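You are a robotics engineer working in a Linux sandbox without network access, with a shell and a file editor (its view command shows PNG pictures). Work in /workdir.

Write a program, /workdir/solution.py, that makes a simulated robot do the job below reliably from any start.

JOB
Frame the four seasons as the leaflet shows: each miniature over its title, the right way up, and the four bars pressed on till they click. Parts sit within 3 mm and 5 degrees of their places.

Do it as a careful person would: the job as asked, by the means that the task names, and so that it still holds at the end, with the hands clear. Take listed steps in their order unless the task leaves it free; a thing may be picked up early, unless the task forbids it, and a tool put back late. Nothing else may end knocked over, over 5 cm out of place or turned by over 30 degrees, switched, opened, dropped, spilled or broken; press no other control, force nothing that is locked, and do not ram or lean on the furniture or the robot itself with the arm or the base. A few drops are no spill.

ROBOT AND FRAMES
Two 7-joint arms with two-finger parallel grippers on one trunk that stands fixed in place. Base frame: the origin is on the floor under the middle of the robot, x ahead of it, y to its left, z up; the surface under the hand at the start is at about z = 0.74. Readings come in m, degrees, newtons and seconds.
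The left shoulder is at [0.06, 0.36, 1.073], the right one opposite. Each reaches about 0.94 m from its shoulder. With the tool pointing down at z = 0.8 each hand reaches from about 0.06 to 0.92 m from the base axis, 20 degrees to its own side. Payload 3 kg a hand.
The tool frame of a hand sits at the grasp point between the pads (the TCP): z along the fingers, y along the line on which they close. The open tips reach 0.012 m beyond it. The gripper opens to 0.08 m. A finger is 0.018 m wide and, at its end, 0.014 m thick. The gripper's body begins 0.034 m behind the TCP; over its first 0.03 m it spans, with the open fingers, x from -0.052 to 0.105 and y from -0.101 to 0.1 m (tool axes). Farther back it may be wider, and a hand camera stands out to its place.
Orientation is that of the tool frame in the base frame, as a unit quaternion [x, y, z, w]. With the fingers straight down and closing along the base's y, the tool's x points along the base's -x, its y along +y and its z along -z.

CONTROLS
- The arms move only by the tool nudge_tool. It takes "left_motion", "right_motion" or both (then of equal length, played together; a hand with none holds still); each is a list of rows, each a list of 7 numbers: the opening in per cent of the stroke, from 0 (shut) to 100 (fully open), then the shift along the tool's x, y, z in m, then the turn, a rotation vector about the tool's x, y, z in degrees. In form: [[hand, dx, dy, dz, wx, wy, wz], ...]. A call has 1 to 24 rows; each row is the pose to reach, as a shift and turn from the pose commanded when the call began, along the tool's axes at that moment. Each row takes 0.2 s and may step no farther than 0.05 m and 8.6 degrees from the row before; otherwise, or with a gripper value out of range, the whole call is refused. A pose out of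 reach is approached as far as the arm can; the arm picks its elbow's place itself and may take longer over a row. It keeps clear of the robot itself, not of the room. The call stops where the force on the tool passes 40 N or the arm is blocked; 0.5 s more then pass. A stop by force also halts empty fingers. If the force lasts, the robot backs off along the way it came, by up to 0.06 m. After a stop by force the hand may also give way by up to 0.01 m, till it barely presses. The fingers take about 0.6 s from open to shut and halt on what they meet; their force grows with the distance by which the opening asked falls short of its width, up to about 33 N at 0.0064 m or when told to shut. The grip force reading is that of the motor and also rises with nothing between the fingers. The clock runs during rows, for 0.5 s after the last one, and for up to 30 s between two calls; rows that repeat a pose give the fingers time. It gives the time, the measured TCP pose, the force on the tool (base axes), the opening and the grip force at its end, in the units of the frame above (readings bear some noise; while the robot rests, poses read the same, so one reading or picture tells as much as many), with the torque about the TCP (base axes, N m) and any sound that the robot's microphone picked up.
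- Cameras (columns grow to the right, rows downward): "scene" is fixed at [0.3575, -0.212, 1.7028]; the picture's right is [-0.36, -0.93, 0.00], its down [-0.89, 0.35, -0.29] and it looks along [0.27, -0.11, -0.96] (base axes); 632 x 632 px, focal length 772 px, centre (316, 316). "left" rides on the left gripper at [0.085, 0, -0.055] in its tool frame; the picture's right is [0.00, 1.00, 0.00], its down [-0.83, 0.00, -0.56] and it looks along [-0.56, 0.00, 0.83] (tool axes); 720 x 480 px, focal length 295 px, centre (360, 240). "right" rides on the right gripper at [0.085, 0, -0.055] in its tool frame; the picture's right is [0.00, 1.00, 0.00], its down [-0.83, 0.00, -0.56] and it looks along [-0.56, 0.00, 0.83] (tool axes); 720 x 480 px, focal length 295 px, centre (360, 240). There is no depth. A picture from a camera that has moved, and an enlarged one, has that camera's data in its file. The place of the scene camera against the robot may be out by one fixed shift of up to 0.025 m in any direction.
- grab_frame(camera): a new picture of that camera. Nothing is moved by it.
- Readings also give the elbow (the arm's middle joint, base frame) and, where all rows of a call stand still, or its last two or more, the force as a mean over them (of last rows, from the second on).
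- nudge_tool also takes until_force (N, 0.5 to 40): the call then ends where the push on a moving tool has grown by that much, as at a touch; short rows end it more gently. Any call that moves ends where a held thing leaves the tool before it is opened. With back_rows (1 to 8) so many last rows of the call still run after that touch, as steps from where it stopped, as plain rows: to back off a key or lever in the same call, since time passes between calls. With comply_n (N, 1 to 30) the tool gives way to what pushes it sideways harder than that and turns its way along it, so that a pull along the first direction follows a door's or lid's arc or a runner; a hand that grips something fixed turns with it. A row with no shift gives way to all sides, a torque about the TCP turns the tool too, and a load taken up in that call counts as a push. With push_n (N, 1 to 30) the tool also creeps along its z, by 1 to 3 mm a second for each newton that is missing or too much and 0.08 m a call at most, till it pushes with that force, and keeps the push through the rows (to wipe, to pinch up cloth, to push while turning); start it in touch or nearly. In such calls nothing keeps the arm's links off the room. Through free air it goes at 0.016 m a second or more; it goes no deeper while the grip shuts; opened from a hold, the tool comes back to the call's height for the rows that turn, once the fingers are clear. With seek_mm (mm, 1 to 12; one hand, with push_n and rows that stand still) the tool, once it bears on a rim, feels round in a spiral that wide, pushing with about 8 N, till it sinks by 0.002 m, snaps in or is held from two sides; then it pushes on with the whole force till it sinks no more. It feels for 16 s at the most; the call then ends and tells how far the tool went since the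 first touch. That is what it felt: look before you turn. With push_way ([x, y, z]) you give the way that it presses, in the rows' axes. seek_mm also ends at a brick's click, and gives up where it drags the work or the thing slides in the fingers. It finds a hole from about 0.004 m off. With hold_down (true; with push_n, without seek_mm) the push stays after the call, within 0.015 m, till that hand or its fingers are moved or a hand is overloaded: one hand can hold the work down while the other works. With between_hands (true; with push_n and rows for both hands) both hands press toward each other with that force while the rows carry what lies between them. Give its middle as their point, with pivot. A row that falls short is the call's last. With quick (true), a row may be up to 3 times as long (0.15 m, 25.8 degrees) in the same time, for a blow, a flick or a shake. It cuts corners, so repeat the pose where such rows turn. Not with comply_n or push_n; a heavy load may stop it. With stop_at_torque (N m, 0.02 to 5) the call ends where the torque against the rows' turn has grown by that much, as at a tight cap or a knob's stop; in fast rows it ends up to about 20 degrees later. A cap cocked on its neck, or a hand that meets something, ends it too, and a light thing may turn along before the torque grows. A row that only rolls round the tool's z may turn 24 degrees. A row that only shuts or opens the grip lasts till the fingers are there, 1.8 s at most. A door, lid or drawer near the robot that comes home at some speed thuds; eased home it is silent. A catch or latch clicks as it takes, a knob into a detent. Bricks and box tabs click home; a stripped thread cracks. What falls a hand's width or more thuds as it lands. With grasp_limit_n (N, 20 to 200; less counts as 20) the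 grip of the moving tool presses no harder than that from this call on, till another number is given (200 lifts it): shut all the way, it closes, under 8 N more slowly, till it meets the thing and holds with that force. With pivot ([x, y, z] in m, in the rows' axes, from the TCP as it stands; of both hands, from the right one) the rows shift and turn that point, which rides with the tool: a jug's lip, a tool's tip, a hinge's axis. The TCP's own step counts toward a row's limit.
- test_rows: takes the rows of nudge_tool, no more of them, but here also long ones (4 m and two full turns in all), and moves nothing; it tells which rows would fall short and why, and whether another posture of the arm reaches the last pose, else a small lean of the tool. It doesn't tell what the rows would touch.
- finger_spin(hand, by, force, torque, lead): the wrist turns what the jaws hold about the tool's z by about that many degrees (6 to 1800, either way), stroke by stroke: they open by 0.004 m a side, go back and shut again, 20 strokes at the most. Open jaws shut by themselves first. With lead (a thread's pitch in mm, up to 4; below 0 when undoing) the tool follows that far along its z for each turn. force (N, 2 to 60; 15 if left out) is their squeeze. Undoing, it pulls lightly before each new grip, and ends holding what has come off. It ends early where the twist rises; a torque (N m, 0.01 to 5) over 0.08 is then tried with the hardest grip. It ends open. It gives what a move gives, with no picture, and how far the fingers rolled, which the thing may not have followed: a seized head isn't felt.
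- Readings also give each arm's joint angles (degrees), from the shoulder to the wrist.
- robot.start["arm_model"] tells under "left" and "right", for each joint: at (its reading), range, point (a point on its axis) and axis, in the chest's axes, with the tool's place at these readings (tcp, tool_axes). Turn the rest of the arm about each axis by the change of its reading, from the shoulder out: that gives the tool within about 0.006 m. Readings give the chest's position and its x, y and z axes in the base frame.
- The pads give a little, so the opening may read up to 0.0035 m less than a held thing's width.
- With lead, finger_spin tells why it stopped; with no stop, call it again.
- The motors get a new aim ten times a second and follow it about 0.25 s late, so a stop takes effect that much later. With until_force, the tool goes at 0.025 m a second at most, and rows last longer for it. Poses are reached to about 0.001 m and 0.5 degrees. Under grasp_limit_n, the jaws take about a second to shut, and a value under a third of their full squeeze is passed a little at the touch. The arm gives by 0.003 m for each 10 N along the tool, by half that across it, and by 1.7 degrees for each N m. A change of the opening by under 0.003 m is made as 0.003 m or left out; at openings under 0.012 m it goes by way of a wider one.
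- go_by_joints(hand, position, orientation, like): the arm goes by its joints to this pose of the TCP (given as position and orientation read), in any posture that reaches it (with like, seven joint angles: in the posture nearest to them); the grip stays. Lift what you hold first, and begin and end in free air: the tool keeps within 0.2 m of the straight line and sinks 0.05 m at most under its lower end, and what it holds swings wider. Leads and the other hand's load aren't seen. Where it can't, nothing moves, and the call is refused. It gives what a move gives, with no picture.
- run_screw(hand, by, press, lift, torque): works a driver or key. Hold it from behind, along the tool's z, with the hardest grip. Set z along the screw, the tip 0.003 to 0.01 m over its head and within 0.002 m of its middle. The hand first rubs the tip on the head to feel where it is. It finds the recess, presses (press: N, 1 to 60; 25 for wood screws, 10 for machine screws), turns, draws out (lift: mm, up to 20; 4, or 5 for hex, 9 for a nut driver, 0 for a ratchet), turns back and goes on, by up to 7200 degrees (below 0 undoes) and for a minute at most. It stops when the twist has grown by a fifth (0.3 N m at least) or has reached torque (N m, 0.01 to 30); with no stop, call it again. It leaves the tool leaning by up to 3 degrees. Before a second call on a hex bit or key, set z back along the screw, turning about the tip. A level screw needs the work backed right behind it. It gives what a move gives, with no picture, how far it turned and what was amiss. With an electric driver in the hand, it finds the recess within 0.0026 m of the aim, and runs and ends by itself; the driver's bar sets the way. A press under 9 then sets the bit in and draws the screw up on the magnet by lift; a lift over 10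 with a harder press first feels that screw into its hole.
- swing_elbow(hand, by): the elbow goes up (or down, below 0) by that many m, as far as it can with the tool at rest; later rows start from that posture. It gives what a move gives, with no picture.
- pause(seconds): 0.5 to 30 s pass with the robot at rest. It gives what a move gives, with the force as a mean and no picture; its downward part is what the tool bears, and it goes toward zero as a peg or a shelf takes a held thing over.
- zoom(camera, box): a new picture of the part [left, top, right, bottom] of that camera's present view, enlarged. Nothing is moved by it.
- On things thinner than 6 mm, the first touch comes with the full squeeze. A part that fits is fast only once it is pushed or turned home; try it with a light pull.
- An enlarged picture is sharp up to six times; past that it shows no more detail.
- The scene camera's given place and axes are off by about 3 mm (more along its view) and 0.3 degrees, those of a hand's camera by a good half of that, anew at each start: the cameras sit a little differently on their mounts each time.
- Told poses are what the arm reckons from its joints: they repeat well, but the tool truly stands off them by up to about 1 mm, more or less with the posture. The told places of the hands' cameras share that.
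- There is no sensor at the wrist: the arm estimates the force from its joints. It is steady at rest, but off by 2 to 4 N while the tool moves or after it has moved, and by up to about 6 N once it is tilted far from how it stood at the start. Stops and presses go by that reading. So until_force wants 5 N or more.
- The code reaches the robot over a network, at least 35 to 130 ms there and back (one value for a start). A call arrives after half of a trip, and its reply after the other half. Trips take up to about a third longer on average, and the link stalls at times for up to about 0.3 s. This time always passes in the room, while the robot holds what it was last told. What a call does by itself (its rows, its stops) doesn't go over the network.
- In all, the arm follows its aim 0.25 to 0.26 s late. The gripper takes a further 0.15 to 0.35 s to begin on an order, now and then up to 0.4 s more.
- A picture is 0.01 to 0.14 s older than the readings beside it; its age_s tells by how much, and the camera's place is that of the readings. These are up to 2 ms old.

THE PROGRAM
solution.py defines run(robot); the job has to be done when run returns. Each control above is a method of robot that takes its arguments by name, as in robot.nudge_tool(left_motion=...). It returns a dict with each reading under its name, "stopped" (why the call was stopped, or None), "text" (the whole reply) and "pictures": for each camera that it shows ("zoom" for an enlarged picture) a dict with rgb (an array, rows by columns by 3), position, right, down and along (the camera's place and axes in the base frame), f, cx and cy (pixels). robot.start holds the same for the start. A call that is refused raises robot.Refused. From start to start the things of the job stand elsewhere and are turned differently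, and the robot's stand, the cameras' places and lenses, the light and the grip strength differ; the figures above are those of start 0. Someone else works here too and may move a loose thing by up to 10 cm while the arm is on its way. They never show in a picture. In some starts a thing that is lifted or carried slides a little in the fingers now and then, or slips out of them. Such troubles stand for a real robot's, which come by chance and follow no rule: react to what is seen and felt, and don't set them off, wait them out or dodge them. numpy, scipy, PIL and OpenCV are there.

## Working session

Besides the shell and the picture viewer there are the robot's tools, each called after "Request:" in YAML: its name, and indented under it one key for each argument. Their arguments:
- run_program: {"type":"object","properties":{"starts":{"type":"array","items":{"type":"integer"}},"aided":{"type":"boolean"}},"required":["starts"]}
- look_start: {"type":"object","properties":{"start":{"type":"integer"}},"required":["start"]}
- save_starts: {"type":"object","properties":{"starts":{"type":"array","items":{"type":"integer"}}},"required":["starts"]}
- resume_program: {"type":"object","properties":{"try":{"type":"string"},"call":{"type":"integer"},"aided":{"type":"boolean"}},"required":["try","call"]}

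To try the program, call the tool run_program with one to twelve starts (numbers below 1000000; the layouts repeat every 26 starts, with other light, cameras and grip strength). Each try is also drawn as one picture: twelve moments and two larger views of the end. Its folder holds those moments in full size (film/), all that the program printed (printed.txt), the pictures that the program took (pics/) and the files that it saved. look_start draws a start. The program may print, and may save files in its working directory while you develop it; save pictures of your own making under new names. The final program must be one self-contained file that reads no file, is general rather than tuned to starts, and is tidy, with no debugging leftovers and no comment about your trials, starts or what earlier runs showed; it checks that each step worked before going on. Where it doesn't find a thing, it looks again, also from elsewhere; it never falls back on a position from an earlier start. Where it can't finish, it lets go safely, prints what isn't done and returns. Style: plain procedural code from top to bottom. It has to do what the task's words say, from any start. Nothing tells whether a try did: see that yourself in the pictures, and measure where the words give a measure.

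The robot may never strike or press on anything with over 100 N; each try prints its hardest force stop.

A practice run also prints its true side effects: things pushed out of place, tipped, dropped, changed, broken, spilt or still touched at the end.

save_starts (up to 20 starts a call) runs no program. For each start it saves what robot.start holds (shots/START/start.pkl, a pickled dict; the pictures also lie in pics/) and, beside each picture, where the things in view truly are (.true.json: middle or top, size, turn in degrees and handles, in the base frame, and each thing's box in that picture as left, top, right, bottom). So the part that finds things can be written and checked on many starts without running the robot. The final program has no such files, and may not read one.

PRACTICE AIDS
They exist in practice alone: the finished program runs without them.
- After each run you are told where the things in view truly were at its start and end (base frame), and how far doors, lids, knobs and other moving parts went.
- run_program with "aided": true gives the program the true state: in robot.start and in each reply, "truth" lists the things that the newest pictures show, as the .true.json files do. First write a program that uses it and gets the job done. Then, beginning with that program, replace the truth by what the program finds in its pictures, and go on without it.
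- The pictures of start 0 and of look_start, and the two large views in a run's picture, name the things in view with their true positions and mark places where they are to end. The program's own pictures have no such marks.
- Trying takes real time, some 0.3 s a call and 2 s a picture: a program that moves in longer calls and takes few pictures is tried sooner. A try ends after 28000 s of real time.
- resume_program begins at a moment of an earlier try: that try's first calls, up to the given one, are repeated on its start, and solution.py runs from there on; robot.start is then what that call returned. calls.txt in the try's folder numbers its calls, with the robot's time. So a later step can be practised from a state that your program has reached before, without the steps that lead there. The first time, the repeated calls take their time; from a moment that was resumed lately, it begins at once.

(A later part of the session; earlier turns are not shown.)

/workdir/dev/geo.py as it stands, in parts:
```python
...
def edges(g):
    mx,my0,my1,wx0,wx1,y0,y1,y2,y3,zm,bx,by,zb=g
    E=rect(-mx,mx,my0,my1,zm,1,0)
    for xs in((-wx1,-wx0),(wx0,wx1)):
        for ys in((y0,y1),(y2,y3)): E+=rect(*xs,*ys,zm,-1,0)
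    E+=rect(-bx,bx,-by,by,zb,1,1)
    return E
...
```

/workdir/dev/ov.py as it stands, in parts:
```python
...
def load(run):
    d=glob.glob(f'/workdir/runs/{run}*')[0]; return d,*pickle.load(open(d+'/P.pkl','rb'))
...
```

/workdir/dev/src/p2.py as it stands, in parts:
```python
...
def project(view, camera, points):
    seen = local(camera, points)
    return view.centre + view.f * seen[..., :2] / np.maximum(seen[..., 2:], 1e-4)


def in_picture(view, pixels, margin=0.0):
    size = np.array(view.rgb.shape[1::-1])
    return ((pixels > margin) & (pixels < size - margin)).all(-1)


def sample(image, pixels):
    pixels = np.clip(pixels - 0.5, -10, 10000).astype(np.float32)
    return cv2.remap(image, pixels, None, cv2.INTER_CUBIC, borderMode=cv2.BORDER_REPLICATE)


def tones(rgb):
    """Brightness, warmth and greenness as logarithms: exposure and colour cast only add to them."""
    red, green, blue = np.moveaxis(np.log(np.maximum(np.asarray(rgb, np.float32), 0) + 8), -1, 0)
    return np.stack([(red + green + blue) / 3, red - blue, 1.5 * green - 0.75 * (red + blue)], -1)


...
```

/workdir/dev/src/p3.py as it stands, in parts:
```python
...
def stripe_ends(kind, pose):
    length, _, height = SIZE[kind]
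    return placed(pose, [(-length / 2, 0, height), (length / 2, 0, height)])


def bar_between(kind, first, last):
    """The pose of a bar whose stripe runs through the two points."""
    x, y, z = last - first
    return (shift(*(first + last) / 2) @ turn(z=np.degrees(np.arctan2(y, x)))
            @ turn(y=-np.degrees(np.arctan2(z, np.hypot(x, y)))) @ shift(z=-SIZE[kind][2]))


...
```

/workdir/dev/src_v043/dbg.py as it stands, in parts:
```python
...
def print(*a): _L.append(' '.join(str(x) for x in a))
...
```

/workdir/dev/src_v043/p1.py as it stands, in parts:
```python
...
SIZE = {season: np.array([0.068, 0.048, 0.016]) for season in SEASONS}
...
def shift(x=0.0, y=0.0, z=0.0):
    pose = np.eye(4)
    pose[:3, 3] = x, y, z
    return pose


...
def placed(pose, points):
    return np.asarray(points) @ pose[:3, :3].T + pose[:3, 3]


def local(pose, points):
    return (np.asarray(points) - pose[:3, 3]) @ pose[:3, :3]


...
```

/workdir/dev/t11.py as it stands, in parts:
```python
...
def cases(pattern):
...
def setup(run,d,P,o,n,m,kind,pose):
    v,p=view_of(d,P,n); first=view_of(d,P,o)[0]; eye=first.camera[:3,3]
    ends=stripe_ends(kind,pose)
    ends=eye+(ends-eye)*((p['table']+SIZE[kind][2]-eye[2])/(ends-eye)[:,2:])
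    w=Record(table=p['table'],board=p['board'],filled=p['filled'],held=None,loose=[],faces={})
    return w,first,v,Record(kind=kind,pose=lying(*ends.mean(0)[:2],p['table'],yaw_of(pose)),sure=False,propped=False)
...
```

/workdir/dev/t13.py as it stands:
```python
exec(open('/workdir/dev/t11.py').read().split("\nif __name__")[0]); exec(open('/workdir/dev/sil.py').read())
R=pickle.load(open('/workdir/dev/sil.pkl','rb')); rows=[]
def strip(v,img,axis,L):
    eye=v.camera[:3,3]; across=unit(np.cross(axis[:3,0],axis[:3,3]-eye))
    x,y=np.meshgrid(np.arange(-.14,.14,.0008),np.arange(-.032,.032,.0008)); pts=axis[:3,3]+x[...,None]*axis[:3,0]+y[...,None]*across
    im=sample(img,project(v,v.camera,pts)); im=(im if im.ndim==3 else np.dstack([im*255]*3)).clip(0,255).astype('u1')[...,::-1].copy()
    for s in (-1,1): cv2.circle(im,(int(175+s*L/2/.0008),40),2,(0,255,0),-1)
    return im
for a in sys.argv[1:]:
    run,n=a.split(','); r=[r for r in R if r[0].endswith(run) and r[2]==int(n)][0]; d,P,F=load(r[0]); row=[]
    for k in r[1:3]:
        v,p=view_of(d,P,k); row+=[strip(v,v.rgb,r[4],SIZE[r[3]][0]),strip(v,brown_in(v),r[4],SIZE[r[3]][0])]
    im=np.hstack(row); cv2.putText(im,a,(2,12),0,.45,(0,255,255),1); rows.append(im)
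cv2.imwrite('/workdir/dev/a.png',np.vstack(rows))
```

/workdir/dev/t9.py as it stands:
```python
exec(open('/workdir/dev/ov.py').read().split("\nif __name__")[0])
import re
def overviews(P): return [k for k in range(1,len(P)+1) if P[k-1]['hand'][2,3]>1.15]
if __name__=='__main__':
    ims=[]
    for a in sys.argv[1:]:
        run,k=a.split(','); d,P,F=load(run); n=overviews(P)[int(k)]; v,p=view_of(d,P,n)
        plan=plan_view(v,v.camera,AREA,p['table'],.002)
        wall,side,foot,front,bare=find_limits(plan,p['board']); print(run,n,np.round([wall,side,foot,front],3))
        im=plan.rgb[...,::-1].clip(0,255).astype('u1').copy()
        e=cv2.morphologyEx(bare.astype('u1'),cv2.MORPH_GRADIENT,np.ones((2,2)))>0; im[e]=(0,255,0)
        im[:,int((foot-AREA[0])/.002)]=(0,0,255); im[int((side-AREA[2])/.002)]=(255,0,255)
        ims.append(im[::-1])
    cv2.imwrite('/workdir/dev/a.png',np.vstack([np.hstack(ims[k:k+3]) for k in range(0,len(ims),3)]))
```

View /workdir/dev/a.png

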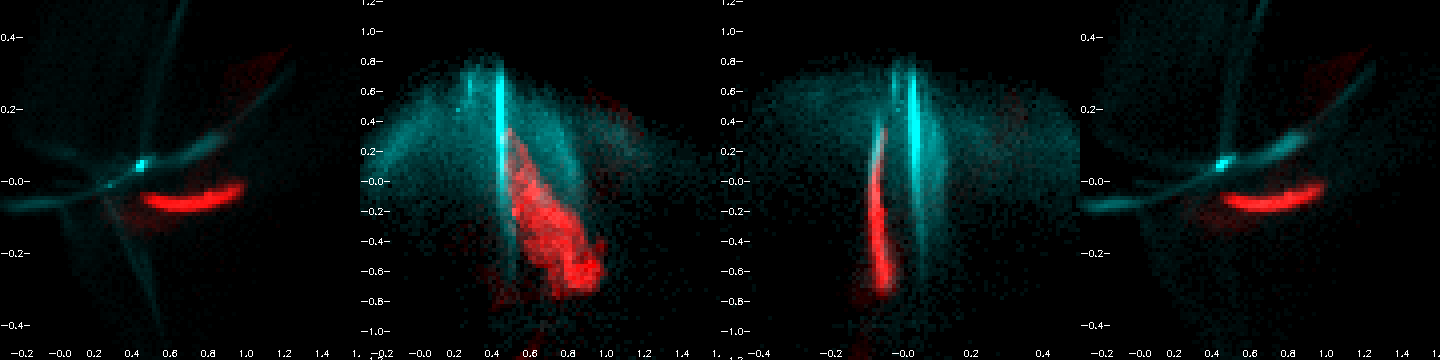

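```bash
cd /workdir; cat > dev/sil.py <<'E'
def is_brown(colour):
    """Tells where tones have the reddish brown of a bar, judged against the table's, which are the coolest."""
    table = np.median(colour[colour[..., 1] < np.quantile(colour[..., 1], 0.2)], axis=0)
    brightness, warmth, greenness = np.moveaxis(colour - table, -1, 0)
    return (brightness < 0.4) & (warmth > 0.3) & (greenness > -0.17) & (greenness < 0.1 * warmth - 0.05)


def brown_in(view): return np.float32(is_brown(tones(cv2.GaussianBlur(view.rgb, (0, 0), 1.2))))


def silhouettes(view, point):
    """The picture as 1 on bars near the point, their stripes too, and 0 elsewhere; with soft edges."""
    millimetre = 0.001 * view.f / np.linalg.norm(view.camera[:3, 3] - point)
    brown = np.float32(is_brown(tones(cv2.GaussianBlur(view.rgb, (0, 0), 1.2))))
    disc = cv2.getStructuringElement(cv2.MORPH_ELLIPSE, (int(10 * millimetre) | 1,) * 2)
    brown = cv2.morphologyEx(cv2.medianBlur(brown, 3), cv2.MORPH_CLOSE, disc)
    return cv2.GaussianBlur(brown, (0, 0), 3 * millimetre)


def strip_scores(view, brown, length, ends):
    """For each pair of ends: how much browner a bar's length of the line through them is than its surroundings."""
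    steps = np.linspace(-1, 1, 28) * (length / 2 + 0.012)
    x, y = (grid.reshape(-1, 1) for grid in np.meshgrid(steps, np.arange(-5, 6) * 0.004))
    inside = ((abs(x) < length / 2) & (abs(y) < 0.01)).ravel()
    outside = ((abs(x) > length / 2) | (abs(y) > 0.014)).ravel()
    middle, along = ends.mean(1, keepdims=True), unit(np.diff(ends, axis=1))
    points = middle + x * along + y * unit(np.cross(along, middle - view.camera[:3, 3]))
    pixels = project(view, view.camera, points)
    values = np.where(in_picture(view, pixels), sample(brown, pixels), 0.4)
    return values[:, inside].mean(1) - values[:, outside].mean(1)


def trace_bar(first, second, length, ends):
    """The axis of a bar that lies anyhow near or above the ends, from its silhouettes; with the quality."""
    views = [(view, silhouettes(view, ends.mean(0))) for view in (first, second)]
    grid = np.array(list(itertools.product(np.linspace(-1, 1, 21), repeat=2)))[..., None]
    rays, along = unit(first.camera[:3, 3] - ends), unit(ends[1] - ends[0])
    ends, aside = ends + 0.035 * rays, unit(np.cross(along, rays))
    for reach, seeing in ((0.02 * aside, views[:1]), (0.04 * along, views[:1]), (0.05 * rays, views),
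                          (0.03 * along, views), (0.005 * aside, views), (0.012 * rays, views)):
        tried = ends + grid * reach
        ends = tried[sum(strip_scores(*pair, length, tried) for pair in seeing).argmax()]
    return ends, [strip_scores(*pair, length, ends[None])[0] for pair in views]


def unit(vector):
    return vector / np.linalg.norm(vector, axis=-1, keepdims=True)
E
cat > dev/t12.py <<'E'
exec(open('/workdir/dev/t11.py').read().split("\nif __name__")[0]); exec(open('/workdir/dev/sil.py').read())
OLD={(r[0],r[2]):r for r in pickle.load(open('/workdir/dev/sil0.pkl','rb'))}
R=[]; good=[]
for c in cases('04[134]*'):
    run,d,P,o,n,m,kind,pose=c
    if (run,n) not in OLD: continue
    w,first,v,part=setup(*c); L,_,h=SIZE[kind]; t=time.time()
    ends,q=trace_bar(first,v,L,stripe_ends(kind,part.pose)); t=time.time()-t
    axis=bar_between(kind,*ends)@shift(z=h)
    ep,eq=OLD[run,n][6:]; e=local(ep@shift(z=h/2),placed(axis,[(-L/2,0,0),(L/2,0,0)]))
    R.append((run,o,n,kind,axis,q,ep,eq))
    if eq>.8: good.append([*q,e[:,0].mean()*1e3,*e[:,1]*1e3,*e[:,2]*1e3])
    if eq<.8 or abs(e[:,1:]).max()>.007 or min(q)<.6: print(run[9:],n,kind.replace(' bar',''),m[2][0],m[4][0],f'edge {eq:.2f} sil {q[0]:.2f} {q[1]:.2f} x {1e3*e[:,0].mean():.0f} y',(1e3*e[:,1]).round().astype(int),'z',(1e3*e[:,2]).round().astype(int),'h',(1e3*(placed(axis,[(-L/2,0,0),(L/2,0,0)])[:,2]-w.table)).round().astype(int))
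pickle.dump(R,open('/workdir/dev/sil.pkl','wb')); print(t); print(np.mean(good,0),np.std(good,0))
E
cp dev/sil.pkl dev/sil0.pkl; time python dev/t12.py; python dev/t13.py 56,72 63,2 64,104 66,65 66,70 66,74 66,78 66,80 66,125 67,59 67,73 69,101 70,60 72,70
```

```text
53 67 long F F edge 0.17 sil 0.91 0.92 x -1 y [-25 -13] z [ 3 15] h [17 16]
53 68 fallen long T F edge 0.91 sil 0.90 0.92 x -0 y [-1  0] z [ 8 10] h [19 17]
55 69 long F F edge 0.18 sil 0.90 0.92 x -2 y [-11 -10] z [24 24] h [17 18]
55 70 fallen long T F edge 0.92 sil 0.91 0.92 x -2 y [0 1] z [7 9] h [17 18]
55 75 fallen long T F edge 0.88 sil 0.90 0.92 x -1 y [ 1 -1] z [ 7 10] h [17 18]
56 61 long T F edge 1.00 sil 0.58 0.81 x 2 y [ 0 -1] z [5 5] h [18 18]
56 66 long T F edge 0.98 sil 0.45 0.80 x 5 y [ 0 -1] z [5 1] h [18 14]
56 72 long T T edge 0.92 sil 0.46 0.85 x 5 y [ 1 -2] z [18 -2] h [49 20]
63 61 long F F edge 0.65 sil 0.53 0.81 x -3 y [ 0 -3] z [2 5] h [18 21]
63 63 long F F edge 0.69 sil 0.52 0.77 x -3 y [ 3 -4] z [-1  4] h [14 21]
63 72 upturned long F F edge 0.09 sil 0.10 0.24 x 34 y [34 46] z [33 44] h [57 74]
63 75 upturned long F F edge 0.02 sil 0.05 0.40 x 0 y [4 9] z [ 6 -1] h [12  4]
63 78 fallen long F F edge 0.06 sil 0.00 0.04 x 18 y [-37  38] z [-23  25] h [-10 103]
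63 2 long T T edge 0.39 sil 0.54 0.83 x -2 y [15 12] z [-5  0] h [19 23]
63 4 fallen long T F edge 0.16 sil 0.73 0.80 x -1 y [-24 -25] z [-18 -16] h [16 19]
63 6 fallen long T F edge 0.97 sil 0.90 0.91 x 0 y [1 0] z [9 5] h [17 15]
63 26 short T F edge 0.84 sil 0.53 0.85 x 1 y [-1  0] z [2 3] h [14 17]
64 86 short T F edge 0.85 sil 0.47 0.84 x 1 y [-1  0] z [3 2] h [14 13]
64 103 short F F edge 0.17 sil 0.74 0.82 x -9 y [ 9 14] z [-12  16] h [18 74]
64 104 fallen short F F edge 0.21 sil 0.73 0.82 x -5 y [ 10 -10] z [-2 13] h [17 76]
64 106 short F F edge 0.29 sil 0.71 0.82 x 7 y [ 8 17] z [1 9] h [17 75]
64 107 fallen short F F edge 0.18 sil 0.71 0.83 x -3 y [ 8 -7] z [ 0 11] h [19 73]
64 109 short T F edge 1.00 sil 0.51 0.90 x -1 y [0 0] z [3 4] h [14 16]
64 110 fallen short T T edge 0.35 sil 0.84 0.77 x -1 y [0 0] z [ 4 15] h [21 73]
64 118 fallen short T T edge 0.77 sil 0.86 0.79 x 4 y [-3  1] z [9 3] h [65 20]
65 34 fallen long F F edge 0.48 sil 0.61 0.81 x -6 y [-15 -19] z [2 2] h [5 3]
65 36 fallen long F F edge 0.51 sil 0.47 0.43 x 13 y [-2 22] z [60 22] h [64 19]
66 61 fallen long T F edge 0.51 sil 0.91 0.89 x -5 y [ 1 -2] z [2 9] h [11 16]
66 65 fallen long F F edge 0.23 sil 0.86 0.73 x -23 y [-2  1] z [33  0] h [40 47]
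66 70 fallen long F F edge 0.20 sil 0.87 0.87 x 10 y [-23   5] z [13  7] h [46 45]
66 74 long T T edge 0.67 sil 0.64 0.67 x -1 y [-10  -6] z [ 2 -2] h [32 32]
66 77 fallen long F F edge 0.49 sil 0.67 0.73 x 0 y [ 11 -11] z [-7  7] h [33 30]
66 78 fallen long F F edge 0.64 sil 0.80 0.80 x -2 y [2 0] z [13  9] h [71 21]
66 80 fallen long F F edge 0.62 sil 0.67 0.72 x -4 y [-8  2] z [ 1 23] h [33 28]
66 81 fallen long F F edge 0.16 sil 0.80 0.80 x -2 y [8 1] z [18 10] h [70 20]
66 83 long T T edge 0.66 sil 0.66 0.68 x -4 y [-13  -7] z [0 2] h [16 34]
66 84 fallen long F F edge 0.25 sil 0.82 0.83 x 1 y [-4 -1] z [17  8] h [72 19]
66 85 fallen long F F edge 0.12 sil 0.67 0.62 x 1 y [-4 -5] z [-6  1] h [29 16]
66 89 fallen long F F edge 0.18 sil 0.83 0.83 x 2 y [-4  0] z [17  8] h [73 19]
66 90 upturned long F F edge 0.36 sil 0.63 0.66 x 4 y [-10  -9] z [-16  -9] h [31 19]
66 93 fallen long T T edge 0.33 sil 0.59 0.68 x -9 y [-4 16] z [ -2 -26] h [42  9]
66 98 fallen long T T edge 0.33 sil 0.64 0.70 x 1 y [-10 -14] z [ 6 15] h [31 26]
66 109 fallen long T F edge 0.90 sil 0.92 0.89 x -1 y [1 1] z [4 8] h [14 15]
66 120 long T F edge 1.00 sil 0.43 0.84 x 1 y [1 0] z [8 7] h [22 20]
66 125 fallen long T T edge 0.25 sil 0.85 0.88 x 5 y [-3  1] z [18  2] h [69 18]
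67 58 long T F edge 1.00 sil 0.51 0.84 x 2 y [ 0 -1] z [7 4] h [16 16]
67 59 long T T edge 0.93 sil 0.33 0.74 x 3 y [ 2 -1] z [5 7] h [44 49]
67 64 fallen long T T edge 0.30 sil 0.91 0.90 x 1 y [-2  1] z [9 5] h [41 20]
67 69 fallen long T F edge 0.95 sil 0.90 0.91 x -1 y [ 0 -1] z [7 8] h [15 17]
67 73 fallen long T T edge 0.38 sil 0.86 0.87 x -4 y [3 3] z [12 13] h [41 49]
67 78 fallen long T F edge 0.94 sil 0.97 0.89 x 2 y [ 2 -1] z [8 9] h [16 19]
68 43 long T F edge 0.98 sil 0.91 0.84 x 1 y [ 0 -1] z [7 8] h [18 19]
68 83 upturned long F F edge 0.01 sil 0.14 0.03 x -16 y [25 28] z [-25 148] h [ -8 155]
68 85 upturned long F F edge 0.02 sil 0.10 0.02 x 29 y [25 25] z [ 24 108] h [ 37 117]
69 55 long T T edge 0.89 sil 0.52 0.84 x -1 y [-1  0] z [5 5] h [36 34]
69 60 fallen long T T edge 0.95 sil 0.92 0.89 x -1 y [1 2] z [7 7] h [36 33]
69 76 long T F edge 1.00 sil 0.50 0.82 x 2 y [0 0] z [8 7] h [20 19]
69 90 long F F edge 0.31 sil 0.18 -0.00 x -43 y [  9 -12] z [26 79] h [39 84]
69 101 long F F edge 0.20 sil 0.47 0.76 x 1 y [5 6] z [58  2] h [77 15]
70 60 long T T edge 0.97 sil 0.42 0.85 x -4 y [ 1 -3] z [2 8] h [45 48]
70 65 upturned long T F edge 1.00 sil 0.88 0.87 x -2 y [0 0] z [ 3 14] h [17 25]
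70 69 upturned long T F edge 0.93 sil 0.88 0.89 x -1 y [0 1] z [6 9] h [19 20]
71 60 fallen long F F edge 0.14 sil 0.02 -0.02 x -19 y [-30   2] z [66 46] h [90 73]
72 57 fallen long F F edge 0.24 sil 0.83 0.82 x -8 y [0 2] z [11  8] h [30 32]
72 58 fallen long F F edge 0.07 sil 0.04 0.00 x 85 y [ 28 -13] z [ 15 -64] h [59  7]
72 64 long T F edge 1.00 sil 0.57 0.84 x -1 y [0 1] z [1 9] h [14 20]
72 65 fallen long T T edge 0.11 sil 0.84 0.82 x -8 y [-20 -20] z [-10 -19] h [33 29]
72 69 long T T edge 0.92 sil 0.51 0.82 x -1 y [1 3] z [4 5] h [29 19]
72 70 fallen long F F edge 0.19 sil 0.74 0.67 x 3 y [-1  1] z [16  0] h [29 30]
72 74 fallen long F F edge 0.48 sil 0.77 0.60 x 9 y [0 4] z [6 4] h [28 35]
72 75 upturned long F F edge 0.09 sil 0.16 0.38 x 44 y [28 22] z [26 17] h [70 61]
72 83 fallen long T F edge 0.96 sil 0.92 0.90 x 1 y [-1  1] z [9 6] h [17 15]
72 84 fallen long F F edge 0.19 sil 0.85 0.77 x -11 y [ 4 -2] z [ 6 14] h [31 33]
72 93 fallen long F F edge 0.24 sil 0.85 0.83 x -7 y [1 1] z [5 9] h [32 29]
72 94 fallen long F F edge 0.08 sil 0.03 -0.00 x 71 y [ 34 -41] z [ 34 -12] h [86 26]
72 112 fallen long F F edge 0.73 sil 0.86 0.74 x -39 y [ 1 -3] z [1 7] h [33 33]
72 113 upturned long F F edge 0.08 sil 0.14 0.37 x 43 y [31 35] z [30 32] h [67 73]
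73 58 fallen long T F edge 0.99 sil 0.95 0.91 x -1 y [ 1 -2] z [7 6] h [15 16]
73 75 long T F edge 1.00 sil 0.58 0.84 x -2 y [1 0] z [ 1 12] h [12 21]
0.16379880905151367
[ 0.76  0.86  0.1   0.29 -0.09  5.79  5.83] [0.2  0.04 1.98 0.7  1.19 2.65 2.86]
real	0m20.625s
user	0m20.063s
sys	0m0.779s
```

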